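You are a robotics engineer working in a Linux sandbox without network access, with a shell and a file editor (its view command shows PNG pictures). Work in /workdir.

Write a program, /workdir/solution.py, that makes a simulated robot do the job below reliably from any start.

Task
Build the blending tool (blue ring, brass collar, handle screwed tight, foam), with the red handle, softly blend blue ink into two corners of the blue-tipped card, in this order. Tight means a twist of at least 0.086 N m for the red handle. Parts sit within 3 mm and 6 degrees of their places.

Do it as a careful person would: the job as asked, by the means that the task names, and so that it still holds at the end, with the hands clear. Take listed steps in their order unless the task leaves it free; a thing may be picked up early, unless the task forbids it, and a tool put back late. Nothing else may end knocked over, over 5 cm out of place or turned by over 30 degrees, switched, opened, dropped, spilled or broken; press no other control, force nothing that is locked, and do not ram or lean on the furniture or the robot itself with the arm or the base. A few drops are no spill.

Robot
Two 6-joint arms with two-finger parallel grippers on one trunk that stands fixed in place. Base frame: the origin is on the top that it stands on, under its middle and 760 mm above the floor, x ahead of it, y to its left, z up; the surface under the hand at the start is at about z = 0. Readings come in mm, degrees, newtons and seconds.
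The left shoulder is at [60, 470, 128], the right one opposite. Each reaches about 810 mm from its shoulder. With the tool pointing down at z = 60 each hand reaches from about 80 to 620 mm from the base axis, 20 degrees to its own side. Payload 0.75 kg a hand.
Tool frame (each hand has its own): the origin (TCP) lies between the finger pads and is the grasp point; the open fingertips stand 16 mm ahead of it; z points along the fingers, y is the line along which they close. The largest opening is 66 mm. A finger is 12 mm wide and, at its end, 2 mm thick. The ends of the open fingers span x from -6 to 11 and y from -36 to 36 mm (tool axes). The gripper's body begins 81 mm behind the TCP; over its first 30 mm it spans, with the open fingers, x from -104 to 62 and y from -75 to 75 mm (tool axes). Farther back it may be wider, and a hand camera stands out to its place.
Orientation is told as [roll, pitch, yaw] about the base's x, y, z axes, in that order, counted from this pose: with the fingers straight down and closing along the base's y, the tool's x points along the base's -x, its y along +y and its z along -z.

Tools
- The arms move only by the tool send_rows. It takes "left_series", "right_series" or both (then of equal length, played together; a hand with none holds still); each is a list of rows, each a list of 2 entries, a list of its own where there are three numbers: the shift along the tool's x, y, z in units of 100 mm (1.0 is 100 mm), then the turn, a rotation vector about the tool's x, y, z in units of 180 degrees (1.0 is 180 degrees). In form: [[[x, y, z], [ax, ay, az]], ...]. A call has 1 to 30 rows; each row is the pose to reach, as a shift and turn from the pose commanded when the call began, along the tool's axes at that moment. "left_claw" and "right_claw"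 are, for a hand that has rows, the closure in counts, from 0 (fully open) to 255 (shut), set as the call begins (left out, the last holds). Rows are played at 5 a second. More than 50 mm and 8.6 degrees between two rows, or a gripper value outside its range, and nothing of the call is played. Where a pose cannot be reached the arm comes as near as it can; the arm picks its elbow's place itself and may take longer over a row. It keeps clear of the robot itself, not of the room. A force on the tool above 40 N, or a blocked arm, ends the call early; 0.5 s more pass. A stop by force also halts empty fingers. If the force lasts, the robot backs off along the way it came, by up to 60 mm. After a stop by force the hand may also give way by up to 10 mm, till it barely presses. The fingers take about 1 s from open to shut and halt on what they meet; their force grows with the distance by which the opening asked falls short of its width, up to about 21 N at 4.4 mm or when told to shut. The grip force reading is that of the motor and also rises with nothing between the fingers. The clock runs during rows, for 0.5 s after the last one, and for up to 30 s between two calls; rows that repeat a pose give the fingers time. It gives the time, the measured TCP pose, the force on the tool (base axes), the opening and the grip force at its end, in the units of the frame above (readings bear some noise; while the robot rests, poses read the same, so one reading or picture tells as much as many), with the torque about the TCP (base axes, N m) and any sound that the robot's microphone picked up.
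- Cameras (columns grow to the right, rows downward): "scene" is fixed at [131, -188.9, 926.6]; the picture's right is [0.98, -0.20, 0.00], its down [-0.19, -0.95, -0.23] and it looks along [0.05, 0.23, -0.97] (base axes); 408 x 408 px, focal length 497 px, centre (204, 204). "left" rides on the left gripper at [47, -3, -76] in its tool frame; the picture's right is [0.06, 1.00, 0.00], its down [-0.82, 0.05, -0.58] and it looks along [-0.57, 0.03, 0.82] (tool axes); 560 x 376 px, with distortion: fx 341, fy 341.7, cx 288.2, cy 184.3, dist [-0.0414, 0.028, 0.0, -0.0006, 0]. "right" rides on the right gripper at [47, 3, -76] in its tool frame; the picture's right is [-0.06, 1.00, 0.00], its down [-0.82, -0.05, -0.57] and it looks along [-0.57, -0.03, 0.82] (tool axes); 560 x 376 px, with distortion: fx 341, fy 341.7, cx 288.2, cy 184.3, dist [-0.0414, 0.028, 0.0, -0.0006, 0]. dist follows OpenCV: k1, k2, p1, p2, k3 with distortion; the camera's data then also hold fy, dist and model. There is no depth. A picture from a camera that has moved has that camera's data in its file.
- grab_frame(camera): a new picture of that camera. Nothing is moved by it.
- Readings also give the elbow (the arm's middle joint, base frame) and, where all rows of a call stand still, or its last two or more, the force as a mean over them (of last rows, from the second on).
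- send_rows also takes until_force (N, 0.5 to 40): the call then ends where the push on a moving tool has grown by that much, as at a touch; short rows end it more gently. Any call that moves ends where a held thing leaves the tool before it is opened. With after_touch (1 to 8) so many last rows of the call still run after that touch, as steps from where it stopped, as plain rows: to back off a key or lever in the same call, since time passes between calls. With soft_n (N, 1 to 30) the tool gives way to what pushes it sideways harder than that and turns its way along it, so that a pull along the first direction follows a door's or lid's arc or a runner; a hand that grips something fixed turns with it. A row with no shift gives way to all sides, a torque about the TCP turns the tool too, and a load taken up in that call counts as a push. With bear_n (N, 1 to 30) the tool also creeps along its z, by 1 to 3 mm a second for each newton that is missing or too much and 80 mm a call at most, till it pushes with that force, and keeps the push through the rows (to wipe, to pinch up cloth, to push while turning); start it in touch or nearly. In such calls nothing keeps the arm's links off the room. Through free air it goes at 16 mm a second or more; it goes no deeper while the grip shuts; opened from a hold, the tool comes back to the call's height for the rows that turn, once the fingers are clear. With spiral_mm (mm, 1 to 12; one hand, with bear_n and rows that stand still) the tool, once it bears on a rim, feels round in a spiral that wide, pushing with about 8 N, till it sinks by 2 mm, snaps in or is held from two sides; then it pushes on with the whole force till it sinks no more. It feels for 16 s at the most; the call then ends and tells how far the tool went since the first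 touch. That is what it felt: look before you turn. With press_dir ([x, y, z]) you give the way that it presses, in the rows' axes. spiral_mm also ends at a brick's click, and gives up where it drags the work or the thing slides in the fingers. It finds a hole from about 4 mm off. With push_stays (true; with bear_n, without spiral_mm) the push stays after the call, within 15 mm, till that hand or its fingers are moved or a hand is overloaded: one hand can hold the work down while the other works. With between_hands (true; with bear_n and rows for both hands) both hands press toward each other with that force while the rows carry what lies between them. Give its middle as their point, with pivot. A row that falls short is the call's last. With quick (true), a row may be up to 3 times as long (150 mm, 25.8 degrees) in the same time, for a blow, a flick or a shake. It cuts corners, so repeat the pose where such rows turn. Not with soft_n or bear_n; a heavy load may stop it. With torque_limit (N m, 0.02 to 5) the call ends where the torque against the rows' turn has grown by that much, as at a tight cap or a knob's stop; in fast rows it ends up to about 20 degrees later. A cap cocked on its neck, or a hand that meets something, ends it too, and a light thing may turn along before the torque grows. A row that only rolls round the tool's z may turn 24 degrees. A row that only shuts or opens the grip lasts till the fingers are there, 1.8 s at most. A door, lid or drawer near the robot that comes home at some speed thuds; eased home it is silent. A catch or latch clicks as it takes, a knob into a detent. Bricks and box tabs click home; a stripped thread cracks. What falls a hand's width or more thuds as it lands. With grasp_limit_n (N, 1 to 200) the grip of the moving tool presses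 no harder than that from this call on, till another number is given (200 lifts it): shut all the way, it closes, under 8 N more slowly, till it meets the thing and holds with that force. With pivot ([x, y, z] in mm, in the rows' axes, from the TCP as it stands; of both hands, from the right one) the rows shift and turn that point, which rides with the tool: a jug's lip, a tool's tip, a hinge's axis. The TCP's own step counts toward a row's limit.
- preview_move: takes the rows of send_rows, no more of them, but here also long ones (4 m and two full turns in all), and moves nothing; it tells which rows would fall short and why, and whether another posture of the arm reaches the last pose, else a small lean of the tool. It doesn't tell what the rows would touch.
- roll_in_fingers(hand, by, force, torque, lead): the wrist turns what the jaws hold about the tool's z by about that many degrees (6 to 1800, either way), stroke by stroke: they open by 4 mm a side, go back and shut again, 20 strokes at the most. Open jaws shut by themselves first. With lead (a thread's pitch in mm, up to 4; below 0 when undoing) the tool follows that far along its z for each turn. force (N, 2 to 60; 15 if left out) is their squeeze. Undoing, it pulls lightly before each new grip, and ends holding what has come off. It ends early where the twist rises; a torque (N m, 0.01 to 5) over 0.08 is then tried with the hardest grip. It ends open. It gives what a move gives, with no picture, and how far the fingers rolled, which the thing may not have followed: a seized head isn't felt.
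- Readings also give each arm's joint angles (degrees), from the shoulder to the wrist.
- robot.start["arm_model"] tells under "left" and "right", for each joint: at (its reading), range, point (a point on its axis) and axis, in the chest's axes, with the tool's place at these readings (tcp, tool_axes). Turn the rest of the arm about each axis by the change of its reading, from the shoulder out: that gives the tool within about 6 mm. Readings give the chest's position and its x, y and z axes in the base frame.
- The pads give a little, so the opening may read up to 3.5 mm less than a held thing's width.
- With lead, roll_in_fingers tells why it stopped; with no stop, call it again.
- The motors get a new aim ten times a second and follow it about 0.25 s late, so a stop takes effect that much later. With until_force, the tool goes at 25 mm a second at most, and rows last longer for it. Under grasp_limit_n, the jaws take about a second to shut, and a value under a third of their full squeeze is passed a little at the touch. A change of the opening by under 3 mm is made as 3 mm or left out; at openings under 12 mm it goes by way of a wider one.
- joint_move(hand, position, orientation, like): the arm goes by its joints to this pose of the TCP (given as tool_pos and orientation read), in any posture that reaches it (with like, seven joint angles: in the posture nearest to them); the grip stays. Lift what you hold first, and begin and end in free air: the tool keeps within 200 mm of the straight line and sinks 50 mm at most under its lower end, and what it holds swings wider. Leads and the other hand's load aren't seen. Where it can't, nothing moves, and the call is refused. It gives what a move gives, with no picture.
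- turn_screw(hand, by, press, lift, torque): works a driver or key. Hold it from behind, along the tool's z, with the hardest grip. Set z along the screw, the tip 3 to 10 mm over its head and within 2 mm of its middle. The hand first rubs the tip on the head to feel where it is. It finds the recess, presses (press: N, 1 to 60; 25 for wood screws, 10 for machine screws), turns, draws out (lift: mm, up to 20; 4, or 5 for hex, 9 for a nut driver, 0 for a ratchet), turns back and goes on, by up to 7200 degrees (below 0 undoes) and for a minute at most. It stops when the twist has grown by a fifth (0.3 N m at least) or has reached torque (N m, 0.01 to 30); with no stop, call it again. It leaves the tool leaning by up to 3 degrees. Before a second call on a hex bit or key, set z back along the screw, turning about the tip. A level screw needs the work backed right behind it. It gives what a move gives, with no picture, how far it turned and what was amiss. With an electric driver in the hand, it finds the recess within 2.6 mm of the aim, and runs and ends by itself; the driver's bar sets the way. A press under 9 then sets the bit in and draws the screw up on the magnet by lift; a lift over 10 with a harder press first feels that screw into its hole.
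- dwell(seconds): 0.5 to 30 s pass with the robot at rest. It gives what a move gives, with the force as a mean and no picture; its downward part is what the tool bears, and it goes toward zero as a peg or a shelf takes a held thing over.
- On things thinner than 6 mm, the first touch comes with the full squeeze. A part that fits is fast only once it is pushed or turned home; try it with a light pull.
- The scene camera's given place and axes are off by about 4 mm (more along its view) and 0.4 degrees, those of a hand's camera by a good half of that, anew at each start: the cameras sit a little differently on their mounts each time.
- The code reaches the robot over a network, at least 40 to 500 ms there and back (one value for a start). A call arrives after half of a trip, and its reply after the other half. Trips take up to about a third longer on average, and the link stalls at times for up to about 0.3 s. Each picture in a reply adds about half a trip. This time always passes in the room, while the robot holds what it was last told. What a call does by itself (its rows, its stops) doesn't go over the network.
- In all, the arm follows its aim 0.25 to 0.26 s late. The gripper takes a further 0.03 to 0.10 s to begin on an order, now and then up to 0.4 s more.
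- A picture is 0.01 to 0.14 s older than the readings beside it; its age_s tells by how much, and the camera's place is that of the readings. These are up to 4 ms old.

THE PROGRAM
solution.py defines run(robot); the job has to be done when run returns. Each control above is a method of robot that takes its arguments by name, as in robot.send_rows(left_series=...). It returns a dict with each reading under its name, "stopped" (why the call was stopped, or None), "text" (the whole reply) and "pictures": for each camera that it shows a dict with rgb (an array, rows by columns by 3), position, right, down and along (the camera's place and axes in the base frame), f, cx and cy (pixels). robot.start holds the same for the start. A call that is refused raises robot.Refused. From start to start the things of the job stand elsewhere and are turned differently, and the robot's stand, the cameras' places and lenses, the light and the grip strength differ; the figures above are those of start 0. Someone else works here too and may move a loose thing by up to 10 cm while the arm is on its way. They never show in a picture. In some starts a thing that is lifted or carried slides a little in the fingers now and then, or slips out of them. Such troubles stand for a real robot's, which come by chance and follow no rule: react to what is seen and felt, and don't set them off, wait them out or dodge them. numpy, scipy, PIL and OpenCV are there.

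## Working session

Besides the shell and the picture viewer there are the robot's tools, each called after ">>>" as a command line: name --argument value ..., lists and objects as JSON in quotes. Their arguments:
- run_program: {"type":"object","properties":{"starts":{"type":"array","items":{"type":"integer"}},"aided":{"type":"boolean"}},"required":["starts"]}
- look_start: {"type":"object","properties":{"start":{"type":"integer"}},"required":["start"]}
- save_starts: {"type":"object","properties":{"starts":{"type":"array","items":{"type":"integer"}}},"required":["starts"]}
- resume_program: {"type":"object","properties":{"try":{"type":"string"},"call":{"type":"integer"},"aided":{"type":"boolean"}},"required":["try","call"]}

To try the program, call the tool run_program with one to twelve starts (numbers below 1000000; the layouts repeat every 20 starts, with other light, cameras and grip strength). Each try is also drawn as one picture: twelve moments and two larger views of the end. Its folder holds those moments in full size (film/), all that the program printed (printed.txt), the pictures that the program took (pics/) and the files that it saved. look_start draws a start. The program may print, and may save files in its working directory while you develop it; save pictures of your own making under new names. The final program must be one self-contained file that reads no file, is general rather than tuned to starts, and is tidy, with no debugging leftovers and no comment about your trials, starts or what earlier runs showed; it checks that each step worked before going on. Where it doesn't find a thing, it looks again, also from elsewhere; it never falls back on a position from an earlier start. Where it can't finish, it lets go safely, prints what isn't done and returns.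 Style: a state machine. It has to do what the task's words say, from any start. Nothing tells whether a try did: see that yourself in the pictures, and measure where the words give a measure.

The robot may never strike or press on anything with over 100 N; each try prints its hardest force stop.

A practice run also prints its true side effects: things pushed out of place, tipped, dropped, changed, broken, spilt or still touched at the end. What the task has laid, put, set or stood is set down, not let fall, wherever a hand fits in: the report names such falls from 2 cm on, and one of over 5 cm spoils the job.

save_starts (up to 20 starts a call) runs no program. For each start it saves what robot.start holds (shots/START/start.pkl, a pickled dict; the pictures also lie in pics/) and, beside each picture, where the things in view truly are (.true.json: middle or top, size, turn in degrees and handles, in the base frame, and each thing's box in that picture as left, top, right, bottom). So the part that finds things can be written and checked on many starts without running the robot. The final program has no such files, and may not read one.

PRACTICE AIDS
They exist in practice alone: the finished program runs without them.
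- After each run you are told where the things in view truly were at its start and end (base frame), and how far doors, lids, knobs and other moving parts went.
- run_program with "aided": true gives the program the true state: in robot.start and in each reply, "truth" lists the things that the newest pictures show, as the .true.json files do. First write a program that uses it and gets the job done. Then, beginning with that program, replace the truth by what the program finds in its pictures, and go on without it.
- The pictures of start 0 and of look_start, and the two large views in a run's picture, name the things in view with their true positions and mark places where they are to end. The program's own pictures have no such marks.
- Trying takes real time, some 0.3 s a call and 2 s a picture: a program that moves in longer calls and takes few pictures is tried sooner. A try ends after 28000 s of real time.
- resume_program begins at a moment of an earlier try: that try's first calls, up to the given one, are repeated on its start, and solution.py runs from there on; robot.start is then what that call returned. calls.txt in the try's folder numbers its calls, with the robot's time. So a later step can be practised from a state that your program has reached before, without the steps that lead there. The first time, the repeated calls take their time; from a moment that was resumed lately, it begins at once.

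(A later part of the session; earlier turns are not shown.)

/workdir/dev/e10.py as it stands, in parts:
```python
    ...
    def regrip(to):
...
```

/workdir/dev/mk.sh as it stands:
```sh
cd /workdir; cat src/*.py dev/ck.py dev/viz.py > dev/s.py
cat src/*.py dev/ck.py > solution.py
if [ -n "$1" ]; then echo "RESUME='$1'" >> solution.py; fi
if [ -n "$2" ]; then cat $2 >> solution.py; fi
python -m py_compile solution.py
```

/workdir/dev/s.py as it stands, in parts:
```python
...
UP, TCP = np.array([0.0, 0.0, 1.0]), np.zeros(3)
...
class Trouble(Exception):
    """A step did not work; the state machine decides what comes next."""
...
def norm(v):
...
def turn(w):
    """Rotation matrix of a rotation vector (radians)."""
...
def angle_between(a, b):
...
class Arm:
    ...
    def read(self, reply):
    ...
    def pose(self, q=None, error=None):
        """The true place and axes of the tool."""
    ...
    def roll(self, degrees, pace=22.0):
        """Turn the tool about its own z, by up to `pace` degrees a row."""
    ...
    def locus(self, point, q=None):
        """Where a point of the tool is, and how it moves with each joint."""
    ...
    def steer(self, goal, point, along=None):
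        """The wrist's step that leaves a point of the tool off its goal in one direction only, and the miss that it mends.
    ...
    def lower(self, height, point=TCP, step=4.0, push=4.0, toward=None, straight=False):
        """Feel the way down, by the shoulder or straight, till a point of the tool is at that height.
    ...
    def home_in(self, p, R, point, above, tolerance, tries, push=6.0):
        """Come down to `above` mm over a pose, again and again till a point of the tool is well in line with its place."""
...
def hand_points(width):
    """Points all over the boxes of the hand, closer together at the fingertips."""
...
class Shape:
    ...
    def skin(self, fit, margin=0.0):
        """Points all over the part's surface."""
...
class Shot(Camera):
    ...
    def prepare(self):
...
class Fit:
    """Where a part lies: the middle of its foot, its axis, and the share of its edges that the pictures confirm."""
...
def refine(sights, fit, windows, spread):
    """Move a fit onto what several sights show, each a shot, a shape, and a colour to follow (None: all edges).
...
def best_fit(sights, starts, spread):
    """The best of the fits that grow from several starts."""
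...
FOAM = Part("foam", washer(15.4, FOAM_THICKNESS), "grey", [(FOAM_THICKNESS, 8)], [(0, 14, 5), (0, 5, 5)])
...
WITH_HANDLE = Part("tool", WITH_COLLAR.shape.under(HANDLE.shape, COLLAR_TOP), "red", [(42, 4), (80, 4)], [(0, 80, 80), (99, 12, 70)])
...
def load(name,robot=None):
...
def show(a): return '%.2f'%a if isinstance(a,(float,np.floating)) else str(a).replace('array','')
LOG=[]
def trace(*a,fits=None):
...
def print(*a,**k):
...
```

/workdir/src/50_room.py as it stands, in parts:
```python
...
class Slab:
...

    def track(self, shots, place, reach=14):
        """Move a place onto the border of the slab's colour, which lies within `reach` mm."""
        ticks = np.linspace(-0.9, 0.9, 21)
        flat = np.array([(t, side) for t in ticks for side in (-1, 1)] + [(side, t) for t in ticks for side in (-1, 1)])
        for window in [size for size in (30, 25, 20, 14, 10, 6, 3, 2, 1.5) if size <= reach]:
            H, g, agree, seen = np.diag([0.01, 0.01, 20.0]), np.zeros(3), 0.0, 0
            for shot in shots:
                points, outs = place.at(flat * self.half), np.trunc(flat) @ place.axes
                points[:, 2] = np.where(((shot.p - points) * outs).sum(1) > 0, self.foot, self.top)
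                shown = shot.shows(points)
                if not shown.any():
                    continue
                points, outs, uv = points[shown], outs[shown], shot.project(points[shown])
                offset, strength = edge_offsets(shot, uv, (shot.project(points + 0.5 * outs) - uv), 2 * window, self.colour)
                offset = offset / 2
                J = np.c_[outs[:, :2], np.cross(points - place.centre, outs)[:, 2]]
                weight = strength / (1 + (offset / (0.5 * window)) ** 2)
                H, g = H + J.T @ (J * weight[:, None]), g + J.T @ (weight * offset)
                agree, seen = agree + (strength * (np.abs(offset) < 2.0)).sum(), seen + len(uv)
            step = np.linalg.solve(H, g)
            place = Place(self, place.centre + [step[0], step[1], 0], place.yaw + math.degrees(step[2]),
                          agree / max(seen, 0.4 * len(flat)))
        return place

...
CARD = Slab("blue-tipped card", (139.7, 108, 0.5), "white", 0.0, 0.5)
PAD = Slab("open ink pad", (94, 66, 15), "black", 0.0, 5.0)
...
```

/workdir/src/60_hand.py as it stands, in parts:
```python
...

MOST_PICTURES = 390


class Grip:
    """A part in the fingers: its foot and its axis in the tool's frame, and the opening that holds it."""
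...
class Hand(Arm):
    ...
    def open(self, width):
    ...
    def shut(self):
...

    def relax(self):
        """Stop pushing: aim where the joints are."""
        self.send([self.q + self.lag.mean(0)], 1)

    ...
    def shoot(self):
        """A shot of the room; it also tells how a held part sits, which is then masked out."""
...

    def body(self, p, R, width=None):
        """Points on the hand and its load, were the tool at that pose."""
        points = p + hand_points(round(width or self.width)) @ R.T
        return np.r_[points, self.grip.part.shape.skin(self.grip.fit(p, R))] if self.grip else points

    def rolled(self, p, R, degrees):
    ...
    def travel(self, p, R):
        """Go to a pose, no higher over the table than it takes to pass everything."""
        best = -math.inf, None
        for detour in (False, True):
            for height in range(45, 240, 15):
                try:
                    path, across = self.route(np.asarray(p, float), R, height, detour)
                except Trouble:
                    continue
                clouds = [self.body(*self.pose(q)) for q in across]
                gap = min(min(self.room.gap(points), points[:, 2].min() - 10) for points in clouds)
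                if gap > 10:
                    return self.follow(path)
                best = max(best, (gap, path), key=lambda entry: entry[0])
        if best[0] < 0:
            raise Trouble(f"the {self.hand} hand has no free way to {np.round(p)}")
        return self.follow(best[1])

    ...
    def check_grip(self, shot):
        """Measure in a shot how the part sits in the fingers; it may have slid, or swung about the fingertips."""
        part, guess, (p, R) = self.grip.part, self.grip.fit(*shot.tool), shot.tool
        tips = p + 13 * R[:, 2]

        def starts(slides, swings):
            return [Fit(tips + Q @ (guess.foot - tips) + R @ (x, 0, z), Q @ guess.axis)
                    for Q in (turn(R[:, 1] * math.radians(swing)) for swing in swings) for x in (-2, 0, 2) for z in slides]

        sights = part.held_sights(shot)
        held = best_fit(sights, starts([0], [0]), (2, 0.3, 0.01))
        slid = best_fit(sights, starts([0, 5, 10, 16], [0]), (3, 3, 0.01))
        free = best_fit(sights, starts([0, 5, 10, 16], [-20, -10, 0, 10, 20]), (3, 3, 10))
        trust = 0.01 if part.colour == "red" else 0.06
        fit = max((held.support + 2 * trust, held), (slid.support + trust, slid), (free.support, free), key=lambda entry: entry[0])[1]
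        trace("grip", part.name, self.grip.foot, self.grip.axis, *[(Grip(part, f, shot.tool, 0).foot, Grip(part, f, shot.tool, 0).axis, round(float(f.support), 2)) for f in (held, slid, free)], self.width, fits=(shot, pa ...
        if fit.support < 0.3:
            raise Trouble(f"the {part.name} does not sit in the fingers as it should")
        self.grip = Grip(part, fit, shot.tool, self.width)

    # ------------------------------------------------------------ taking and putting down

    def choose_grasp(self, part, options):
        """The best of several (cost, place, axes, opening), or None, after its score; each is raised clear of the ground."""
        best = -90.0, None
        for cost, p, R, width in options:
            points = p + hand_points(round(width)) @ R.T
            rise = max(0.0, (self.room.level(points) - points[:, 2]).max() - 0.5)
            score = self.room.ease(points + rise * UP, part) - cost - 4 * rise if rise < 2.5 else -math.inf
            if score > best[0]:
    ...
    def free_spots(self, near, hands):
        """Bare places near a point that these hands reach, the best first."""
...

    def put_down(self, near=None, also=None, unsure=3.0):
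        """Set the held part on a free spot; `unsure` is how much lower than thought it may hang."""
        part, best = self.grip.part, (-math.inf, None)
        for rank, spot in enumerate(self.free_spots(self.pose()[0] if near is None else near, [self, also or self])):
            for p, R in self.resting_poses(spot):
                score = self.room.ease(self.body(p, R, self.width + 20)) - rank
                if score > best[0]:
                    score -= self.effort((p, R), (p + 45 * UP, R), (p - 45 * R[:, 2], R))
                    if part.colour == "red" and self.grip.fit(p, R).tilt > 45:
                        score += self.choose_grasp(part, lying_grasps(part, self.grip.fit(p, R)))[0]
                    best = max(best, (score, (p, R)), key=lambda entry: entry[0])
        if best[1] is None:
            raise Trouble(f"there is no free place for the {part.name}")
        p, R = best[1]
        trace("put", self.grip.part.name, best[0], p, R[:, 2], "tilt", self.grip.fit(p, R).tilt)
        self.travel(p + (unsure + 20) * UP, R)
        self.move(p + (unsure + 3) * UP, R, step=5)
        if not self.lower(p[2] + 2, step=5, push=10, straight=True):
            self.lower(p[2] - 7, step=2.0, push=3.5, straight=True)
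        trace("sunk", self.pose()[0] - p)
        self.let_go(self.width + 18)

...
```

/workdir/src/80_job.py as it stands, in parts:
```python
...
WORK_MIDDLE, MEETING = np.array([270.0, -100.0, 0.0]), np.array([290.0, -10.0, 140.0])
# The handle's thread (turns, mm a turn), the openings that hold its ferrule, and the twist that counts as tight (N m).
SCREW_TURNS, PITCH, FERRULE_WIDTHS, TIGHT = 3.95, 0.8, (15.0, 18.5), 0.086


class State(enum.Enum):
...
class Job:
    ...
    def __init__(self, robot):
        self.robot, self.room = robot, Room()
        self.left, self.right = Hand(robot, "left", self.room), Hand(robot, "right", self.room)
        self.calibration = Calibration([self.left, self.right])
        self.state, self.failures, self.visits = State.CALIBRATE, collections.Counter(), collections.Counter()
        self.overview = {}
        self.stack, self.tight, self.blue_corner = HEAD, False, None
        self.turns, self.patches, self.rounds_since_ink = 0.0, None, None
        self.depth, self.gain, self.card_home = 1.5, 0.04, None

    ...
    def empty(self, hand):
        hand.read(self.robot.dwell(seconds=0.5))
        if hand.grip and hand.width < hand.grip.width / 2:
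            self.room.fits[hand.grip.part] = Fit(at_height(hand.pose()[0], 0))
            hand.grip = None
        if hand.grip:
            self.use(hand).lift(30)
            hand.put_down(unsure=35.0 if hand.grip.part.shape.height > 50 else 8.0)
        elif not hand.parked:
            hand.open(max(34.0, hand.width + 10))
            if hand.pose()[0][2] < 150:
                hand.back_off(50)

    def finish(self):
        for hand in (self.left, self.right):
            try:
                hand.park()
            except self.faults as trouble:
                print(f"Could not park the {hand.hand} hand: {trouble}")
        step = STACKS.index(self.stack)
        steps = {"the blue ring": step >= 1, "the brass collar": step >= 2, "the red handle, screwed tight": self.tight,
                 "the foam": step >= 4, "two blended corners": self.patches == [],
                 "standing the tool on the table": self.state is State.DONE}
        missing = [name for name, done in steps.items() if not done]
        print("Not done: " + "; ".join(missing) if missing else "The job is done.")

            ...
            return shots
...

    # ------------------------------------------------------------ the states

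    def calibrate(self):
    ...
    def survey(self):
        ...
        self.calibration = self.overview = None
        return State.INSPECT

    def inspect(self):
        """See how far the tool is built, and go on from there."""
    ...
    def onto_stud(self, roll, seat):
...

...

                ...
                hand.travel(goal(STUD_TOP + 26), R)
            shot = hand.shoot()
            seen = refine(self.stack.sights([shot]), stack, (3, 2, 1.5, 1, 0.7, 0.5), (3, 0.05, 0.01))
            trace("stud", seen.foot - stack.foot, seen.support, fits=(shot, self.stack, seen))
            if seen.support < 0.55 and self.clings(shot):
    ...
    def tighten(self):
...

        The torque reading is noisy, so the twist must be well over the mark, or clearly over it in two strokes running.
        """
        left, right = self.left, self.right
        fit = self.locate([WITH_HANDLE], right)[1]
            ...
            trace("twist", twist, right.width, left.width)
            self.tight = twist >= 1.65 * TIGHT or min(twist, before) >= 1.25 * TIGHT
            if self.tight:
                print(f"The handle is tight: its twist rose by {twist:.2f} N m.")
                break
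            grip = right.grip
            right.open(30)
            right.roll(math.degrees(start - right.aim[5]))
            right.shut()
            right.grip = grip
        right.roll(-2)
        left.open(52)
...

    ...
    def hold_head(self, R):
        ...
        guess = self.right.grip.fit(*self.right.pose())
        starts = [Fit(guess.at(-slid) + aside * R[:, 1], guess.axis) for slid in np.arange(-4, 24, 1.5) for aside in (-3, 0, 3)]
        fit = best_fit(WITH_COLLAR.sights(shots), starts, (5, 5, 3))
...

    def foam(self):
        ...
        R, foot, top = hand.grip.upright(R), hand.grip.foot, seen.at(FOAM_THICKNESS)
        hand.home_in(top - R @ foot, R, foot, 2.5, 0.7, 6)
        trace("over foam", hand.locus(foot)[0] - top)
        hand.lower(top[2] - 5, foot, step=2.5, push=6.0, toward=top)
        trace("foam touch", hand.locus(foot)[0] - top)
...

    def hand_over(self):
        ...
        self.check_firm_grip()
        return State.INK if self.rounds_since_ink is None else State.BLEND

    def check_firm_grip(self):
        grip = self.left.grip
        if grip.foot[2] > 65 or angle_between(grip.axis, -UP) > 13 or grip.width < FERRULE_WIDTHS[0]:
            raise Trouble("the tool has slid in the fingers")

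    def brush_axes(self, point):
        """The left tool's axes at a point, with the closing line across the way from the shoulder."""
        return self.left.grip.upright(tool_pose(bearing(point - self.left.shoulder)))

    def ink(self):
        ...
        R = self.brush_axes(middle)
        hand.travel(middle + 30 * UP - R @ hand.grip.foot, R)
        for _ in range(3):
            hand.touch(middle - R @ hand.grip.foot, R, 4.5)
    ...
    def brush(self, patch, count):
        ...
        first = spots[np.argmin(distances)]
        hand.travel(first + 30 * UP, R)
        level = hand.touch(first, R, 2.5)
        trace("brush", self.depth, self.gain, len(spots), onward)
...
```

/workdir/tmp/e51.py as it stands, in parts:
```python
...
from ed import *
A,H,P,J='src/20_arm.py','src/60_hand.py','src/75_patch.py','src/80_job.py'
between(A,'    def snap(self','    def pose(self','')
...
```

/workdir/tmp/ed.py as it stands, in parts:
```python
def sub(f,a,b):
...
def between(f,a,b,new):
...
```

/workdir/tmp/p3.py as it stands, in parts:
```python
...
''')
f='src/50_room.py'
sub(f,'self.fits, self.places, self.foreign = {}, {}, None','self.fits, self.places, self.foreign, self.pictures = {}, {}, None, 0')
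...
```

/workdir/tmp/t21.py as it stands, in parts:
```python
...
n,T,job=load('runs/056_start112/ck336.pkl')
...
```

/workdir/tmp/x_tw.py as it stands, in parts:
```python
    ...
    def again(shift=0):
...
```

```bash
cd /workdir && cp -r src tmp/src_v1final && cat tmp/ed.py && cat > tmp/e1.py <<'EOF'
exec(open('tmp/ed.py').read())
H,J,RM='src/60_hand.py','src/80_job.py','src/50_room.py'
sub(H,'''    def body(self, p, R, width=None):
        """Points on the hand and its load, were the tool at that pose."""
        points = p + hand_points(round(width or self.width)) @ R.T
        return np.r_[points, self.grip.part.shape.skin(self.grip.fit(p, R))] if self.grip else points
''','''    def body(self, p, R, width=None, sag=0.0):
        """Points on the hand and its load, were the tool at that pose and the load `sag` mm lower."""
        points = p + hand_points(round(width or self.width)) @ R.T
        return np.r_[points, self.grip.part.shape.skin(self.grip.fit(p - sag * UP, R))] if self.grip else points
''')
sub(H,'''        """Go to a pose, no higher over the table than it takes to pass everything."""''',
'''        """Go to a pose, no higher over the table than it takes to pass everything, even if the load slides down."""''')
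sub(H,'clouds = [self.body(*self.pose(q)) for q in across]','clouds = [self.body(*self.pose(q), sag=17.0) for q in across]')
sub(H,'''        def starts(slides, swings):
            return [Fit(tips + Q @ (guess.foot - tips) + R @ (x, 0, z), Q @ guess.axis)
                    for Q in (turn(R[:, 1] * math.radians(swing)) for swing in swings) for x in (-2, 0, 2) for z in slides]
''','''        def starts(slides, swings, shifts=(-2, 0, 2), way=R[:, 2]):
            return [Fit(tips + Q @ (guess.foot - tips + slide * way) + shift * np.cross(R[:, 1], way), Q @ guess.axis)
                    for Q in (turn(R[:, 1] * math.radians(swing)) for swing in swings) for shift in shifts for slide in slides]
''')
sub(H,'''        trust = 0.01 if''','''        if part.colour == "red" and free.support < 0.6:
            free = best_fit(sights, [free] + starts(range(-25, 36, 6), [-12, 0, 12], [-7, -3.5, 0, 3.5, 7], -guess.axis), (3, 3, 10))
        trust = 0.01 if''')
sub(H,'''    # ------------------------------------------------------------ taking and putting down
''','''    def check_firm_grip(self):
        """The tool must hang straight, with the fingertips on its ferrule."""
        grip = self.grip
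        if grip.foot[2] > grip.part.shape.height - 31.5 or angle_between(grip.axis, -UP) > 13 or grip.width < FERRULE_WIDTHS[0]:
            raise Trouble("the tool has slid in the fingers")

    # ------------------------------------------------------------ taking and putting down
''')
sub(H,'''    def put_down(self, near=None, also=None, unsure=3.0):
        """Set the held part on a free spot; `unsure` is how much lower than thought it may hang."""
        part, best = self.grip.part, (-math.inf, None)
        for rank, spot in enumerate(self.free_spots(self.pose()[0] if near is None else near, [self, also or self])):
''','''    def carry_to_free_spot(self, near, also):
        """Bring the held part over a free spot; the pose that sets it down there."""
        part, best = self.grip.part, (-math.inf, None)
        for rank, spot in enumerate(self.free_spots(near, [self, also or self])):
''')
sub(H,'''        self.travel(p + (unsure + 20) * UP, R)
''','''        self.travel(p + 42 * UP, R)
        return p, R

    def put_down(self, near=None, also=None, unsure=3.0, look=True):
        """Set the held part on a free spot that the hand `also` reaches; `unsure` is how much lower than thought it may hang."""
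        p, R = self.carry_to_free_spot(self.pose()[0] if near is None else near, also)
        if look and self.grip.part.colour == "red":
            foot = self.grip.foot
            self.shoot()
            if norm(self.grip.foot - foot) > 3:
                p, R = self.carry_to_free_spot(p, also)
''')
sub(H,'''MOST_PICTURES = 390
''','''MOST_PICTURES = 390
# The openings that hold the handle's ferrule.
FERRULE_WIDTHS = 15.0, 18.5
''')
sub(J,'''# The handle's thread (turns, mm a turn), the openings that hold its ferrule, and the twist that counts as tight (N m).
SCREW_TURNS, PITCH, FERRULE_WIDTHS, TIGHT = 3.95, 0.8, (15.0, 18.5), 0.086
''','''# The handle's thread (turns, mm a turn), and the twist that counts as tight (N m).
SCREW_TURNS, PITCH, TIGHT = 3.95, 0.8, 0.086
''')
sub(J,'hand.put_down(unsure=35.0 if hand.grip.part.shape.height > 50 else 8.0)','hand.put_down(unsure=35.0 if hand.grip.part.shape.height > 50 else 8.0, look=False)')
sub(J,'''    def check_firm_grip(self):
        grip = self.left.grip
        if grip.foot[2] > 65 or angle_between(grip.axis, -UP) > 13 or grip.width < FERRULE_WIDTHS[0]:
            raise Trouble("the tool has slid in the fingers")

''','')
sub(J,'''            return State.INSPECT
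        self.check_firm_grip()
''','''            return State.INSPECT
        hand.check_firm_grip()
''')
sub(J,'''            return State.INK
        self.check_firm_grip()
        middle =''','''            return State.INK
        hand.check_firm_grip()
        middle =''')
sub(J,'''            return State.INK
        self.check_firm_grip()
        self.brush''','''            return State.INK
        self.left.check_firm_grip()
        self.brush''')
sub(J,'''        hand.travel(middle + 30 * UP - R @ hand.grip.foot, R)
''','''        hand.travel(middle + 35 * UP - R @ hand.grip.foot, R)
        if self.has_moved(PAD):
            return State.INK
''')
sub(J,'''        hand.travel(first + 30 * UP, R)
''','''        hand.travel(first + 38 * UP, R)
        if self.has_moved(CARD):
            return
''')
sub(J,'''    # ------------------------------------------------------------ the states
''','''    def has_moved(self, slab):
        """A last look at the card or the pad from close by. Little of it shows there, so a doubt counts only once running."""
        shot = self.left.shoot()
        self.left.check_firm_grip()
        place = slab.track([shot], self.room.places[slab], 3, least=0.1)
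        trace("last look", slab.name, place.centre - self.room.places[slab].centre, place.support, fits=([shot], slab, place))
        self.doubted = place.support < 0.4 and not self.doubted
        return self.doubted

    # ------------------------------------------------------------ the states
''')
sub(J,'self.depth, self.gain, self.card_home = 1.5, 0.04, None','self.depth, self.gain, self.card_home, self.doubted = 1.5, 0.04, None, False')
sub(RM,'''    def track(self, shots, place, reach=14):
        """Move a place onto the border of the slab's colour, which lies within `reach` mm."""''','''    def track(self, shots, place, reach=14, least=0.4):
        """Move a place onto the border of the slab's colour, which lies within `reach` mm; `least` is the share that should show."""''')
sub(RM,'0.4 * len(flat)','least * len(flat)')
sub(J,'''            shot = hand.shoot()
            seen = refine(FOAM''','''            shot = hand.shoot()
            hand.check_firm_grip()
            seen = refine(FOAM''')
sub(J,'''        hand.home_in(top - R @ foot, R, foot, 2.5, 0.7, 6)
        trace("over foam", hand.locus(foot)[0] - top)
''','''        hand.home_in(top - R @ foot, R, foot, 2.5, 0.7, 6, push=10)
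        hand.shoot()
        hand.check_firm_grip()
        trace("over foam", hand.locus(foot)[0] - top, hand.steer(top, hand.grip.foot)[1], hand.grip.fit(*hand.pose()).tilt)
        if hand.steer(top, hand.grip.foot)[1] > 2.0 or hand.grip.fit(*hand.pose()).tilt > 2.5:
            raise Trouble("the head is not in line with the foam")
''')
sub(J,'np.arange(-4, 24, 1.5)','np.arange(-4, 33, 1.5)')
sub(J,'''        The torque reading is noisy, so the twist must be well over the mark, or clearly over it in two strokes running.
''','''        The torque reading is noisy, so the twist must be well over the mark, or clearly over it in two strokes running.
        In the latter case the fingers are slipping, and a last, brisk stroke gets more out of them.
''')
sub(J,'''            self.tight = twist >= 1.65 * TIGHT or min(twist, before) >= 1.25 * TIGHT
            if self.tight:
                print(f"The handle is tight: its twist rose by {twist:.2f} N m.")
                break
            grip = right.grip
            right.open(30)
            right.roll(math.degrees(start - right.aim[5]))
            right.shut()
            right.grip = grip
''','''            self.tight = twist >= 1.7 * TIGHT or min(twist, before) >= 1.25 * TIGHT
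            if twist < 1.7 * TIGHT:
                grip = right.grip
                right.open(30)
                right.roll(math.degrees(start - right.aim[5]))
                right.shut()
                right.grip = grip
                right.roll(44 * self.tight)
            if self.tight:
                print(f"The handle is tight: its twist rose by {twist:.2f} N m.")
                break
''')
sub(J,'''"standing the tool on the table": self.state is State.DONE}''','''"leaving the tool upright on the table": self.state is State.DONE}''')
EOF
python tmp/e1.py && sh dev/mk.sh && cat > tmp/t23.py <<'EOF'
exec(open('tmp/t21.py').read())
import glob,re
for run in sorted(glob.glob('runs/05[1346]_*')):
    L=load(run+'/log.pkl')
    for k,(line,(s,part,fit)) in enumerate(L):
        if not line.startswith('grip') or part.colour!='red': continue
        v=[np.array([float(y) for y in re.split('[ ,]+',x.strip())]) for x in re.findall(r'\[([^\]]*)\]',line)]
        sup=[float(x) for x in re.findall(r'\]\), ([0-9.]+)\)',line)]
        if sup[2]>=0.6: continue
        h=job.right; h.width=s.width; s.prepare()
        p,R=s.tool; h.grip=Grip(part,Fit(p+R@v[0],R@v[1]),s.tool,s.width)
        t=time.time(); h.check_grip(s); 
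        print(run[5:],k,part.name,v[0],sup,Grip(part,fit,s.tool,0).foot,'->',LOG[-1].split(') ((')[-1][:70],'%.1fs'%(time.time()-t))
s=shot('055_start112','386_right',16.5); h=job.right; p,R=s.tool
h.grip=Grip(WITH_HANDLE,Fit(p+R@[1,0,54],-R[:,2]),s.tool,16.5); h.check_grip(s); print(LOG[-1])
EOF
python tmp/t23.py
```

```text
def sub(f,a,b):
    f='/workdir/'+f; s=open(f).read(); assert s.count(a)==1,(f,a,s.count(a)); open(f,'w').write(s.replace(a,b))
def between(f,a,b,new):
    f='/workdir/'+f; s=open(f).read(); assert s.count(a)==1,(f,a,s.count(a)); i=s.index(a); j=s.index(b,i+1) if b else len(s); open(f,'w').write(s[:i]+new+s[j:])
053_start70 26 tool [ 0.51  0.02 55.3 ] [0.6, 0.59, 0.59] [ 0.69  0.07 55.4 ] -> [ 0.75,  0.17, 55.57]), ([-0., -0., -1.]), 0.59) 16.50 5.4s
053_start73 58 tool with the foam [ 0.05 -0.01 57.82] [0.57, 0.57, 0.54] [ 0.11 -0.08 57.67] -> [ 0.02,  0.09, 57.42]), ([ 0.02, -0.  , -1.  ]), 0.59) 16.50 5.4s
053_start73 59 tool with the foam [ 0.11 -0.08 57.67] [0.56, 0.57, 0.57] [-0.03  0.05 57.93] -> [ 0.11,  0.05, 56.95]), ([ 0.02, -0.  , -1.  ]), 0.58) 16.50 5.4s
053_start73 61 tool with the foam [-0.03  0.05 57.93] [0.57, 0.58, 0.59] [ 0.04 -0.06 57.77] -> [ 0.05,  0.11, 57.3 ]), ([ 0.02, -0.  , -1.  ]), 0.61) 16.50 6.0s
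053_start73 62 tool with the foam [ 0.04 -0.06 57.77] [0.57, 0.58, 0.59] [-0.01  0.03 57.86] -> [ 0.14,  0.05, 56.84]), ([ 0.02, -0.  , -1.  ]), 0.6) 16.50 6.1s
053_start73 65 tool with the foam [ 0.13  0.2  57.36] [0.58, 0.59, 0.59] [ 0.08  0.24 57.54] -> [ 0.19,  0.11, 56.97]), ([ 0.02, -0.  , -1.  ]), 0.6) 16.50 6.1s
053_start73 67 tool with the foam [ 0.08  0.24 57.54] [0.55, 0.56, 0.55] [-0.23  0.22 57.16] -> [-0.24,  0.22, 57.36]), ([ 0.02, -0.01, -1.  ]), 0.6) 16.50 5.6s
053_start73 68 tool with the foam [-0.23  0.22 57.16] [0.59, 0.58, 0.59] [-0.12  0.23 57.2 ] -> [-0.14,  0.12, 57.03]), ([ 0.02, -0.  , -1.  ]), 0.59) 16.50 5.5s
053_start75 38 tool with the foam [ 0.77 -0.53 60.09] [0.52, 0.5, 0.58] [-0.69  0.12 58.9 ] -> [-0.62,  0.29, 58.57]), ([ 0.01, -0.  , -1.  ]), 0.61) 16.00 1.7s
053_start77 28 tool [ 0.75  0.01 53.33] [0.52, 0.51, 0.58] [ 3.69  0.23 54.81] -> [ 3.71,  0.28, 54.86]), ([-0.01, -0.  , -1.  ]), 0.57) 16.20 5.5s
054_start83 44 tool with the foam [-0.39  0.03 58.65] [0.6, 0.6, 0.59] [-0.31  0.02 58.51] -> [-0.23,  0.06, 58.1 ]), ([ 0., -0., -1.]), 0.61) 16.30 1.8s
054_start83 68 tool with the foam [-1.35  0.17 57.42] [0.57, 0.58, 0.58] [-1.42  0.22 57.23] -> [-1.39,  0.13, 56.86]), ([ 0.03, -0.  , -1.  ]), 0.6) 16.30 6.0s
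054_start83 71 tool with the foam [-1.29  0.16 57.26] [0.59, 0.59, 0.59] [-1.39  0.2  57.41] -> [-1.19,  0.12, 56.86]), ([ 0.02, -0.  , -1.  ]), 0.61) 16.30 6.0s
054_start83 74 tool with the foam [-1.23  0.18 57.22] [0.59, 0.6, 0.59] [-1.34  0.21 57.55] -> [-1.14,  0.1 , 56.76]), ([ 0.02, -0.  , -1.  ]), 0.6) 16.30 6.0s
054_start84 54 tool with the foam [ 0.5  0.  59. ] [0.42, 0.57, 0.58] [-1.03  0.29 74.39] -> [-2.  ,  0.08, 73.67]), ([ 0.01, -0.  , -1.  ]), 0.61) 14.40 6.0s
054_start84 58 tool with the foam [-0.42  0.29 58.1 ] [0.58, 0.58, 0.59] [-0.57  0.26 58.11] -> [-0.53,  0.04, 58.19]), ([ 0.,  0., -1.]), 0.59) 16.30 5.9s
054_start91 26 tool [ 1.11 -0.28 52.96] [0.3, 0.38, 0.55] [ 3.62  1.33 57.67] -> [ 3.88,  1.44, 57.09]), ([-0.01, -0.03, -1.  ]), 0.57) 16.40 5.8s
054_start91 30 tool [ 0.47  0.   51.74] [0.6, 0.59, 0.59] [ 0.57 -0.01 51.75] -> [ 0.68,  0.01, 52.17]), ([-0., -0., -1.]), 0.59) 16.40 6.5s
054_start91 38 tool with the foam [ 1.18 -0.64 59.52] [0.57, 0.57, 0.56] [ 1.14 -0.78 59.72] -> [ 0.94, -0.78, 60.69]), ([-0.01,  0.02, -1.  ]), 0.58) 16.40 6.9s
054_start91 39 tool with the foam [ 1.14 -0.78 59.72] [0.53, 0.53, 0.55] [ 0.95 -0.46 60.69] -> [ 0.91, -0.46, 60.81]), ([-0.01,  0.01, -1.  ]), 0.56) 16.40 6.8s
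054_start91 41 tool with the foam [ 0.95 -0.46 60.69] [0.57, 0.57, 0.57] [ 0.98 -0.65 60.5 ] -> [ 1.11, -0.21, 59.59]), ([-0.,  0., -1.]), 0.58) 16.40 6.6s
054_start91 42 tool with the foam [ 0.98 -0.65 60.5 ] [0.53, 0.53, 0.56] [ 0.95 -0.25 60.84] -> [ 1.21, -0.23, 59.6 ]), ([-0.01,  0.01, -1.  ]), 0.55) 16.40 6.4s
054_start91 44 tool with the foam [ 0.95 -0.25 60.84] [0.55, 0.54, 0.56] [ 1.22 -0.28 60.38] -> [ 1.32, -0.25, 59.54]), ([-0.01,  0.01, -1.  ]), 0.56) 16.10 6.0s
054_start91 45 tool with the foam [ 1.22 -0.28 60.38] [0.58, 0.58, 0.58] [ 1.2  -0.22 60.33] -> [ 1.23, -0.2 , 60.23]), ([-0.01,  0.01, -1.  ]), 0.59) 16.10 5.6s
054_start91 51 tool with the foam [ 1.88 -0.14 59.36] [0.59, 0.6, 0.59] [ 1.84 -0.12 59.25] -> [ 1.85, -0.26, 59.92]), ([-0.03,  0.01, -1.  ]), 0.61) 16.10 5.6s
054_start91 54 tool with the foam [ 1.75 -0.07 59.06] [0.6, 0.6, 0.57] [ 1.69 -0.05 59.11] -> [ 1.59, -0.1 , 58.68]), ([-0.01,  0.  , -1.  ]), 0.61) 16.10 5.6s
054_start91 57 tool with the foam [ 1.73 -0.08 58.91] [0.58, 0.57, 0.54] [ 1.72 -0.04 58.98] -> [ 1.75, -0.06, 57.8 ]), ([-0.01,  0.  , -1.  ]), 0.57) 16.10 5.7s
054_start94 36 tool with the foam [ 0.04 -0.14 57.47] [0.6, 0.6, 0.59] [-0.02 -0.18 57.51] -> [ 0.14, -0.03, 57.48]), ([ 0.  ,  0.01, -1.  ]), 0.59) 16.30 5.7s
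054_start94 51 tool with the foam [ 0.14  0.01 57.45] [0.57, 0.57, 0.58] [ 0.01  0.04 57.55] -> [ 0.04,  0.31, 57.76]), ([-0., -0., -1.]), 0.58) 16.20 5.7s
056_start106 30 tool [ 0.54  0.2  52.6 ] [0.33, 0.41, 0.44] [ 1.58  0.08 57.68] -> [ 7.43, -0.61, 57.  ]), ([-0.01,  0.02, -1.  ]), 0.61) 16.40 5.5s
grip tool [ 1.  0. 54.] [-0.  0. -1.] (([ 1.42,  0.04, 53.43]), ([-0.,  0., -1.]), 0.27) (([ 0.19,  0.4 , 72.9 ]), ([ 0., -0., -1.]), 0.45) (([-2.09,  0.92, 82.71]), ([ 0.06, -0.01, -1.  ]), 0.74) 16.40
```

```bash
cd /workdir && python - <<'EOF'
exec(open('tmp/ed.py').read())
sub('src/60_hand.py','if part.colour == "red" and free.support < 0.6:','if part.colour == "red" and held.support < 0.5:')
EOF
sh dev/mk.sh && python tmp/t23.py | tail -3 | cut -c1-250; diff -r tmp/src_v1final src | grep -c '^[<>]'; sed -n '/def tighten/,/def twists/p' src/80_job.py | tail -32
```

```text
054_start94 51 tool with the foam [ 0.14  0.01 57.45] [0.57, 0.57, 0.58] [ 0.01  0.04 57.55] -> [ 0.04,  0.27, 57.73]), ([-0., -0., -1.]), 0.58) 16.20 2.3s
056_start106 30 tool [ 0.54  0.2  52.6 ] [0.33, 0.41, 0.44] [ 1.58  0.08 57.68] -> [ 7.43, -0.61, 57.  ]), ([-0.01,  0.02, -1.  ]), 0.61) 16.40 6.4s
grip tool [ 1.  0. 54.] [-0.  0. -1.] (([ 1.42,  0.04, 53.43]), ([-0.,  0., -1.]), 0.27) (([ 0.19,  0.4 , 72.9 ]), ([ 0., -0., -1.]), 0.45) (([-2.09,  0.92, 82.71]), ([ 0.06, -0.01, -1.  ]), 0.74) 16.40
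114
        up = holding[:, 0]
        R = right.rolled(MEETING + 47 * up, turn_onto(UP, up) @ tool_pose(0), -40)
        right.travel(MEETING - 9.5 * up - R @ right.grip.foot, R)
        idle = np.mean(self.twists(math.inf)[5:])
        right.roll(-75)
        self.hold_head(holding)
        twist = 0.0
        for _ in range(8):
            start, before = right.aim[5], twist
            twist = np.convolve(self.twists(idle + 2 * TIGHT), np.ones(4) / 4, "valid").max() - idle
            trace("twist", twist, right.width, left.width)
            self.tight = twist >= 1.7 * TIGHT or min(twist, before) >= 1.25 * TIGHT
            if twist < 1.7 * TIGHT:
                grip = right.grip
                right.open(30)
                right.roll(math.degrees(start - right.aim[5]))
                right.shut()
                right.grip = grip
                right.roll(44 * self.tight)
            if self.tight:
                print(f"The handle is tight: its twist rose by {twist:.2f} N m.")
                break
        right.roll(-2)
        left.open(52)
        left.back_off(110)
        right.shoot()
        self.use(right).put_down(near=self.room.fits[FOAM].foot if FOAM in self.room.fits else WORK_MIDDLE, unsure=5.0)
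        if not self.tight:
            raise Trouble("the twist does not rise")
        return State.INSPECT

    def twists(self, enough):
```

```bash
cd /workdir && python - <<'EOF'
exec(open('tmp/ed.py').read())
J,H='src/80_job.py','src/60_hand.py'
between(J,'''            self.tight = twist >= 1.7 * TIGHT''','''        right.roll(-2)
''','''            firm, slipping = twist >= 1.7 * TIGHT, min(twist, before) >= 1.25 * TIGHT
            if not firm:
                right.regrip(start)
            if slipping and not firm:
                right.roll(44)
                right.regrip(start)
            self.tight = firm or slipping
            if self.tight:
                print(f"The handle is tight: its twist rose by {twist:.2f} N m.")
                break
''')
sub(H,'''    def relax(self):''','''    def regrip(self, angle):
        """Let go of a handle that is held elsewhere, roll the last joint back to that angle, and grip it again."""
        grip = self.grip
        self.open(30)
        self.roll(math.degrees(angle - self.aim[5]))
        self.shut()
        self.grip = grip

    def relax(self):''')
EOF
sh dev/mk.sh
```

```text
(no output)
```

>>> run_program --starts '[109,106]' --aided true

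```text
start 109: the program ran to its end; ended at 1544 s after 744 calls; force stops 0; side effects: none; picture: runs/058_start109/film.png
truly, at the start (base frame, mm): wooden head middle [225.0, -42.0, 22.0], turned 89.0 degrees; blue ring middle [352.0, -75.0, 4.0], turned 96.0 degrees; brass collar middle [179.0, -181.0, 4.0], turned -83.0 degrees; fresh foam disc middle [297.0, -134.0, 12.0], turned -91.0 degrees; red handle middle [284.0, -51.0, 9.0], turned 27.0 degrees; white card with a blue corner middle [289.0, 177.0, 1.0], its own corners [[220.0, 231.0, 0.0], [219.0, 123.0, 0.0], [359.0, 122.0, 0.0], [359.0, 230.0, 0.0]], 100% lying open; blending tool for blue ink middle [303.0, 94.0, 13.0], turned -84.0 degrees; blue foam pad middle [342.0, 99.0, 19.0], turned -84.0 degrees; rubber roller middle [335.0, -270.0, 16.0], turned to 1.8 degrees (shut 0.0, open 360.0); heat tool switch middle [355.0, -386.0, 55.0], turned to -12.0 degrees (shut -12.0, open 12.0); ink roller middle [267.0, -270.0, 7.0], turned -90.0 degrees; craft heat tool middle [296.0, -385.0, 25.0], turned -90.0 degrees; blending parts board middle [270.0, -159.0, 9.0], turned 89.0 degrees; black ink pad lid middle [504.0, 35.0, 12.0], turned -106.0 degrees; black ink pad middle [504.0, 35.0, 8.0], turned -106.0 degrees; flower stamp middle [505.0, -270.0, 12.0], turned -80.0 degrees
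truly, at the end (base frame, mm): wooden head middle [285.0, -17.0, 28.0], turned -24.0 degrees; blue ring middle [285.0, -18.0, 29.0], turned 24.0 degrees; brass collar middle [285.0, -18.0, 37.0], turned -147.0 degrees; fresh foam disc middle [285.0, -16.0, 3.0], turned -66.0 degrees; red handle middle [285.0, -17.0, 69.0], turned -107.0 degrees; white card with a blue corner middle [282.0, 173.0, 1.0], its own corners [[213.0, 227.0, 0.0], [212.0, 119.0, 0.0], [352.0, 119.0, 0.0], [352.0, 227.0, 0.0]], 100% lying open; embosser lever middle [267.0, -590.0, 115.0], turned to -0.0 degrees (shut 0.0, open 33.0); heat tool switch middle [355.0, -386.0, 55.0], turned to -12.0 degrees (shut -12.0, open 12.0); craft heat tool middle [296.0, -385.0, 25.0], turned -90.0 degrees; embosser die middle [310.0, -590.0, 23.0], slid to -0.0 (shut 0.0, open 8.0); seal embosser middle [287.0, -590.0, 43.0], turned -90.0 degrees; blue ink pad middle [227.0, 311.0, 8.0], turned -27.0 degrees; rubber roller middle [335.0, -270.0, 16.0], turned to 1.8 degrees (shut 0.0, open 360.0); ink roller middle [267.0, -270.0, 7.0], turned -90.0 degrees; craft heat tool cord middle [521.0, -447.0, 8.0]; sponge middle [530.0, -610.0, 16.0]
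truly, parts that move: rubber roller turns from 0 (shut) to 360 (open) degrees: 1.8 at the start, 1.8 to 1.8 on the way, 1.8 at the end; heat tool switch turns from -12 (shut) to 12 (open) degrees: -12 at the start, -12 to -12 on the way, -12 at the end; embosser lever turns from 0 (shut) to 33 (open) degrees: -0 at the start, -0 to -0 on the way, -0 at the end; embosser die slides from 0 (shut) to 8 (open) mm: -0 at the start, -0 to -0 on the way, -0 at the end
Trouble with standing the handle up: the right hand was stopped: stopped in row 8 (right hand): the held thing left the tool; the commanded pose is now the measured one
Trouble with standing the handle up: the right hand was stopped: stopped in row 6 (right hand): the held thing left the tool; the commanded pose is now the measured one
The handle is tight: its twist rose by 0.22 N m.
A corner is blended, to a tint of 0.43.
A corner is blended, to a tint of 0.51.
The job is done.

start 106: the program ran to its end; ended at 1459 s after 709 calls; force stops 0; side effects: none; picture: runs/058_start106/film.png
truly, at the start (base frame, mm): wooden head middle [251.0, -59.0, 22.0], turned 91.0 degrees; blue ring middle [189.0, -64.0, 4.0], turned -79.0 degrees; brass collar middle [300.0, -62.0, 4.0], turned 48.0 degrees; fresh foam disc middle [278.0, -124.0, 12.0], turned -90.0 degrees; red handle middle [363.0, -155.0, 9.0], turned 8.0 degrees; white card with a blue corner middle [289.0, 177.0, 1.0], its own corners [[220.0, 231.0, 0.0], [219.0, 123.0, 0.0], [359.0, 122.0, 0.0], [359.0, 230.0, 0.0]], 100% lying open; blending tool for blue ink middle [303.0, 94.0, 13.0], turned -84.0 degrees; blue foam pad middle [342.0, 99.0, 19.0], turned -84.0 degrees; heat tool switch middle [355.0, -386.0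, 55.0], turned to -12.0 degrees (shut -12.0, open 12.0); blending parts board middle [252.0, -150.0, 9.0], turned 90.0 degrees; craft heat tool middle [296.0, -385.0, 25.0], turned -90.0 degrees; rubber roller middle [335.0, -270.0, 16.0], turned to 1.8 degrees (shut 0.0, open 360.0); black ink pad lid middle [504.0, 35.0, 12.0], turned -106.0 degrees; black ink pad middle [504.0, 35.0, 8.0], turned -106.0 degrees; rubber stamp middle [505.0, -100.0, 12.0], turned -76.0 degrees; craft heat tool cord middle [521.0, -447.0, 8.0]
truly, at the end (base frame, mm): wooden head middle [278.0, -18.0, 28.0], turned -79.0 degrees; blue ring middle [277.0, -18.0, 29.0], turned 42.0 degrees; brass collar middle [278.0, -18.0, 37.0], turned -60.0 degrees; fresh foam disc middle [278.0, -18.0, 3.0], turned -77.0 degrees; red handle middle [278.0, -18.0, 69.0], turned -168.0 degrees; white card with a blue corner middle [291.0, 180.0, 1.0], its own corners [[215.0, 225.0, 0.0], [228.0, 118.0, 0.0], [366.0, 134.0, 0.0], [354.0, 241.0, 0.0]], 100% lying open; embosser lever middle [267.0, -590.0, 115.0], turned to -0.0 degrees (shut 0.0, open 33.0); heat tool switch middle [355.0, -386.0, 55.0], turned to -12.0 degrees (shut -12.0, open 12.0); craft heat tool middle [296.0, -385.0, 25.0], turned -90.0 degrees; embosser die middle [310.0, -590.0, 23.0], slid to -0.0 (shut 0.0, open 8.0); seal embosser middle [287.0, -590.0, 43.0], turned -90.0 degrees; rubber roller middle [335.0, -270.0, 16.0], turned to 1.8 degrees (shut 0.0, open 360.0); blue ink pad middle [304.0, 295.0, 8.0], turned -30.0 degrees; ink roller middle [267.0, -270.0, 7.0], turned -90.0 degrees; red ink pad lid middle [500.0, 405.0, 12.0], turned -79.0 degrees; craft heat tool cord middle [521.0, -447.0, 8.0]
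truly, parts that move: heat tool switch turns from -12 (shut) to 12 (open) degrees: -12 at the start, -12 to -12 on the way, -12 at the end; rubber roller turns from 0 (shut) to 360 (open) degrees: 1.8 at the start, 1.8 to 1.8 on the way, 1.8 at the end; mister trigger turns from 0 (shut) to 22 (open) degrees: -0 at the start, -0 to -0 on the way, -0 at the end; embosser lever turns from 0 (shut) to 33 (open) degrees: -0 at the start, -0 to -0 on the way, -0 at the end; embosser die slides from 0 (shut) to 8 (open) mm: -0 at the start, -0 to -0 on the way, -0 at the end
The handle is tight: its twist rose by 0.17 N m.
A corner is blended, to a tint of 0.43.
A corner is blended, to a tint of 0.37.
The job is done.
```

```bash
cd /workdir; sed -n '/== STAND/,/== SCREW/p' runs/058_start109/trace.txt | cut -c1-330; for r in runs/058_*; do echo $r; grep -E "^last look (blue-t|open)|^over foam|^twist|^foam touch|^sunk|^put" $r/trace.txt | cut -c1-150; done
```

```text
== STAND call 148 t298 p38 head[226,-39,22]t0y89 ring[226,-38,23]t0y140 llar[226,-39,31]t0y-34 ndle[284,-51,9]t89y27 disc[297,-134,12]t180y-91
examine [281.26 -52.1    8.99] [('red handle', ([296.12, -76.39,   7.19]), 87, 0.76)] #13
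grasp red handle right (([275.41, -42.25,  17.6 ]), ([ 0.,  0., -1.]), 34)
last look red handle [-0.01 -0.44  0.  ] 0.83 #14
homing 0 0.43 0.93
at [-0.12 -0.18  0.93]
width 16.80
grip red handle [-39.88   0.    11.08] [ 1.   -0.   -0.06] (([-39.78,   0.05,  10.81]), ([ 1.  ,  0.  , -0.06]), 0.83) (([-39.56,   0.05,  10.49]), ([ 1.  ,  0.  , -0.06]), 0.84) (([-39.88,   0.04,  10.65]), ([ 1.  ,  0.  , -0.04]), 0.84) 16.80 #15
put red handle -1.36 [300.05 -30.21  19.27] [ 0.  0. -1.] tilt 86.74
grip red handle [-39.78   0.05  10.81] [ 1.    0.   -0.06] (([-39.71,   0.07,  10.6 ]), ([ 1.  ,  0.  , -0.06]), 0.91) (([-39.63,   0.07,  10.48]), ([ 1.  ,  0.  , -0.06]), 0.91) (([-39.9 ,  -0.01,  10.55]), ([ 1.  ,  0.  , -0.04]), 0.92) 16.80 #16
sunk [ 0.96 -0.05 -0.84]
examine [300.99 -18.45   9.48] [('red handle', ([301.79,   9.3 ,   8.71]), 89, 0.72)] #17
grasp red handle right (([301.86, -41.05,  15.86]), ([-0.  ,  0.5 , -0.87]), 34)
last look red handle [0.15 0.27 0.  ] 0.95 #18
homing 0 0.72 -0.00
at [ 0.72 -0.09 -0.  ]
width 17.10
!! Trouble with standing the handle up: the right hand was stopped: stopped in row 8 (right hand): the held thing left the tool; the commanded pose is now the measured one
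== INSPECT call 196 t403 p46 head[226,-39,22]t0y89 ring[226,-38,23]t0y140 llar[226,-39,31]t0y-34 ndle[302,-37,9]t89y165 disc[297,-134,12]t180y-91
examine [223.12 -40.11  21.5 ] [('head with the ring', ([223.17, -39.88,  -0.  ]), 0, 0.2), ('head with the collar', ([223.06, -39.94,   0.  ]), 0, 0.79), ('tool', ([ 294.02, -123.31,   20.75]), 82, 0.2)] #19
== STAND call 201 t412 p48 head[226,-39,22]t0y89 ring[226,-38,23]t0y140 llar[226,-39,31]t0y-34 ndle[302,-37,9]t89y165 disc[297,-134,12]t180y-91
examine [302.49 -40.77  28.  ] [('red handle', ([303.32, -10.88,   9.23]), 88, 0.79)] #20
grasp red handle right (([294.86, -61.05,  15.47]), ([ 0.1 ,  0.57, -0.82]), 34)
last look red handle [-0.23  0.99  0.  ] 0.82 #21
homing 0 0.78 0.44
at [0.19 0.61 0.44]
width 17.10
grip red handle [38.02  0.   34.08] [-0.84  0.   -0.54] (([38.43,  0.11, 32.95]), ([-0.84, -0.  , -0.54]), 0.88) (([38.47,  0.11, 32.78]), ([-0.84, -0.  , -0.54]), 0.89) (([36.42,  0.14, 35.56]), ([-0.77, -0.  , -0.64]), 0.94) 17.10 #22
put red handle -1.15 [295.66 -20.11  50.72] [ 0.77 -0.   -0.64] tilt 0.00
!! Trouble with standing the handle up: the right hand was stopped: stopped in row 6 (right hand): the held thing left the tool; the commanded pose is now the measured one
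== INSPECT call 221 t453 p52 head[226,-39,22]t0y89 ring[226,-38,23]t0y140 llar[226,-39,31]t0y-34 ndle[304,-57,9]t89y-1 disc[297,-134,12]t180y-91
examine [223.06 -39.94  21.5 ] [('head with the ring', ([223.19, -40.11,   0.  ]), 0, 0.2), ('head with the collar', ([223.08, -40.21,   0.  ]), 0, 0.8), ('tool', ([ 294.31, -120.34,   22.72]), 80, 0.33)] #23
== STAND call 226 t462 p54 head[226,-39,22]t0y89 ring[226,-38,23]t0y140 llar[226,-39,31]t0y-34 ndle[304,-57,9]t89y-1 disc[297,-134,12]t180y-91
examine [296.09 -56.83  28.  ] [('red handle', ([302.43, -30.53,   9.84]), 87, 0.81)] #24
grasp red handle right (([300.63, -80.8 ,  15.86]), ([ 0.02,  0.5 , -0.87]), 34)
last look red handle [-0.21  1.06  0.  ] 0.78 #25
homing 0 0.95 -0.21
at [-0.89  0.34 -0.21]
width 17.10
grip red handle [40.8   0.   28.66] [-0.89 -0.   -0.45] (([42.11,  0.2 , 28.24]), ([-0.89, -0.  , -0.45]), 0.35) (([41.45,  1.53, 45.05]), ([-0.89, -0.  , -0.45]), 0.39) (([39.09,  4.78, 31.39]), ([-0.82, -0.1 , -0.56]), 0.93) 17.10 #26
put red handle -0.10 [296.37 -41.45  50.21] [ 0.76  0.32 -0.56] tilt 0.00
grip red handle [39.09  4.78 31.39] [-0.82 -0.1  -0.56] (([38.28,  4.66, 32.58]), ([-0.82, -0.1 , -0.56]), 0.86) (([38.47,  4.68, 32.71]), ([-0.82, -0.1 , -0.56]), 0.87) (([38.44,  4.71, 32.79]), ([-0.82, -0.1 , -0.56]), 0.87) 17.10 #27
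sunk [ 1.38 -1.28 -0.33]
examine [302.86 -40.87  27.71] [('red handle', ([300.13, -42.39,  -0.  ]), 0, 0.84)] #28
grasp red handle right (([300.99, -41.89,  19.  ]), ([ 0.,  0., -1.]), 34)
last look red handle [-0.32 -0.05 -0.  ] 0.91 #29
homing 0 0.89 0.85
at [-0.79  0.29  0.85]
width 16.40
grip red handle [ 0.63  0.   19.38] [ 0.  0. -1.] (([ 0.48,  0.18, 19.47]), ([ 0.,  0., -1.]), 0.73) (([ 0.29,  0.14, 20.12]), ([ 0.,  0., -1.]), 0.76) (([ 0.32,  0.09, 19.63]), ([ 0.01,  0.  , -1.  ]), 0.79) 16.40 #30
stud [-0.02  0.07 -0.  ] 0.82 #31
homing 0 0.43 2.00
over [-0.01  0.1  -2.  ]
height 37.69 [-0.26 -0.26 -0.  ]
== SCREW call 280 t569 p63 head[226,-39,22]t1y89 ring[226,-39,23]t1y139 llar[225,-39,31]t1y-34 ndle[226,-39,66]t1y25 disc[297,-134,12]t180y-91
runs/058_start106
put red handle -0.28 [ 374.77 -119.96   50.65] [ 0.82 -0.02 -0.58] tilt 0.00
sunk [-0.17 -0.91 -0.66]
twist 0.03 16.60 29.60
twist 0.17 16.60 29.60
put tool -0.11 [284.43 -37.42  52.65] [ 0.    0.01 -1.  ] tilt 0.00
sunk [ 0.75  0.31 -0.45]
over foam [0.91 0.55 2.63] 0.50 0.84
foam touch [-0.21  0.14 -0.86]
put tool with the foam -0.01 [280.79 -20.53  60.44] [-0.01  0.01 -1.  ] tilt 0.00
sunk [ 0.61  0.89 -0.86]
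last look open ink pad [0.04 0.06 0.  ] 1.00 #43
last look blue-tipped card [ 0.78 -0.73  0.  ] 1.00 #48
last look blue-tipped card [ 0.98 -0.37  0.  ] 1.00 #53
last look blue-tipped card [ 1.27 -0.62  0.  ] 1.00 #58
last look open ink pad [0.17 0.29 0.  ] 1.00 #66
last look blue-tipped card [0. 0. 0.] 0.00 #71
last look blue-tipped card [0. 0. 0.] 0.00 #76
last look blue-tipped card [-0.04  0.61  0.  ] 0.24 #81
last look blue-tipped card [-0.03  0.46  0.  ] 0.71 #86
put tool with the foam -0.01 [280.17 -20.25  56.15] [-0.01  0.03 -1.  ] tilt 0.00
sunk [ 1.7  -0.63 -0.77]
runs/058_start109
put red handle -1.36 [300.05 -30.21  19.27] [ 0.  0. -1.] tilt 86.74
sunk [ 0.96 -0.05 -0.84]
put red handle -1.15 [295.66 -20.11  50.72] [ 0.77 -0.   -0.64] tilt 0.00
put red handle -0.10 [296.37 -41.45  50.21] [ 0.76  0.32 -0.56] tilt 0.00
sunk [ 1.38 -1.28 -0.33]
twist 0.12 16.40 29.40
twist 0.22 16.40 29.40
put tool -0.06 [ 381.39 -137.87   54.93] [-0. -0. -1.] tilt 0.00
sunk [ 2.12 -1.   -0.58]
over foam [0.44 0.46 3.17] 0.15 0.53
foam touch [ 0.04 -0.5   0.05]
put tool with the foam -0.10 [280.37 -19.34  58.28] [-0.01 -0.01 -1.  ] tilt 0.00
sunk [-1.06  0.78  0.1 ]
last look open ink pad [0.08 0.17 0.  ] 0.99 #56
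last look blue-tipped card [ 0.49 -0.08  0.  ] 1.00 #61
last look blue-tipped card [ 0.26 -0.17  0.  ] 1.00 #66
last look open ink pad [0.14 0.29 0.  ] 1.00 #74
last look blue-tipped card [-0.35  0.21  0.  ] 1.00 #79
last look blue-tipped card [-0.36  0.13  0.  ] 1.00 #84
last look blue-tipped card [-0.54  0.2   0.  ] 0.87 #89
put tool with the foam -0.05 [280.66 -20.9   58.09] [-0.01  0.01 -1.  ] tilt 0.00
sunk [ 1.23 -0.46 -0.29]
```

```bash
cd /workdir && python dev/v.py 058_start106 48,71,81,86
```

```text
(no output)
```

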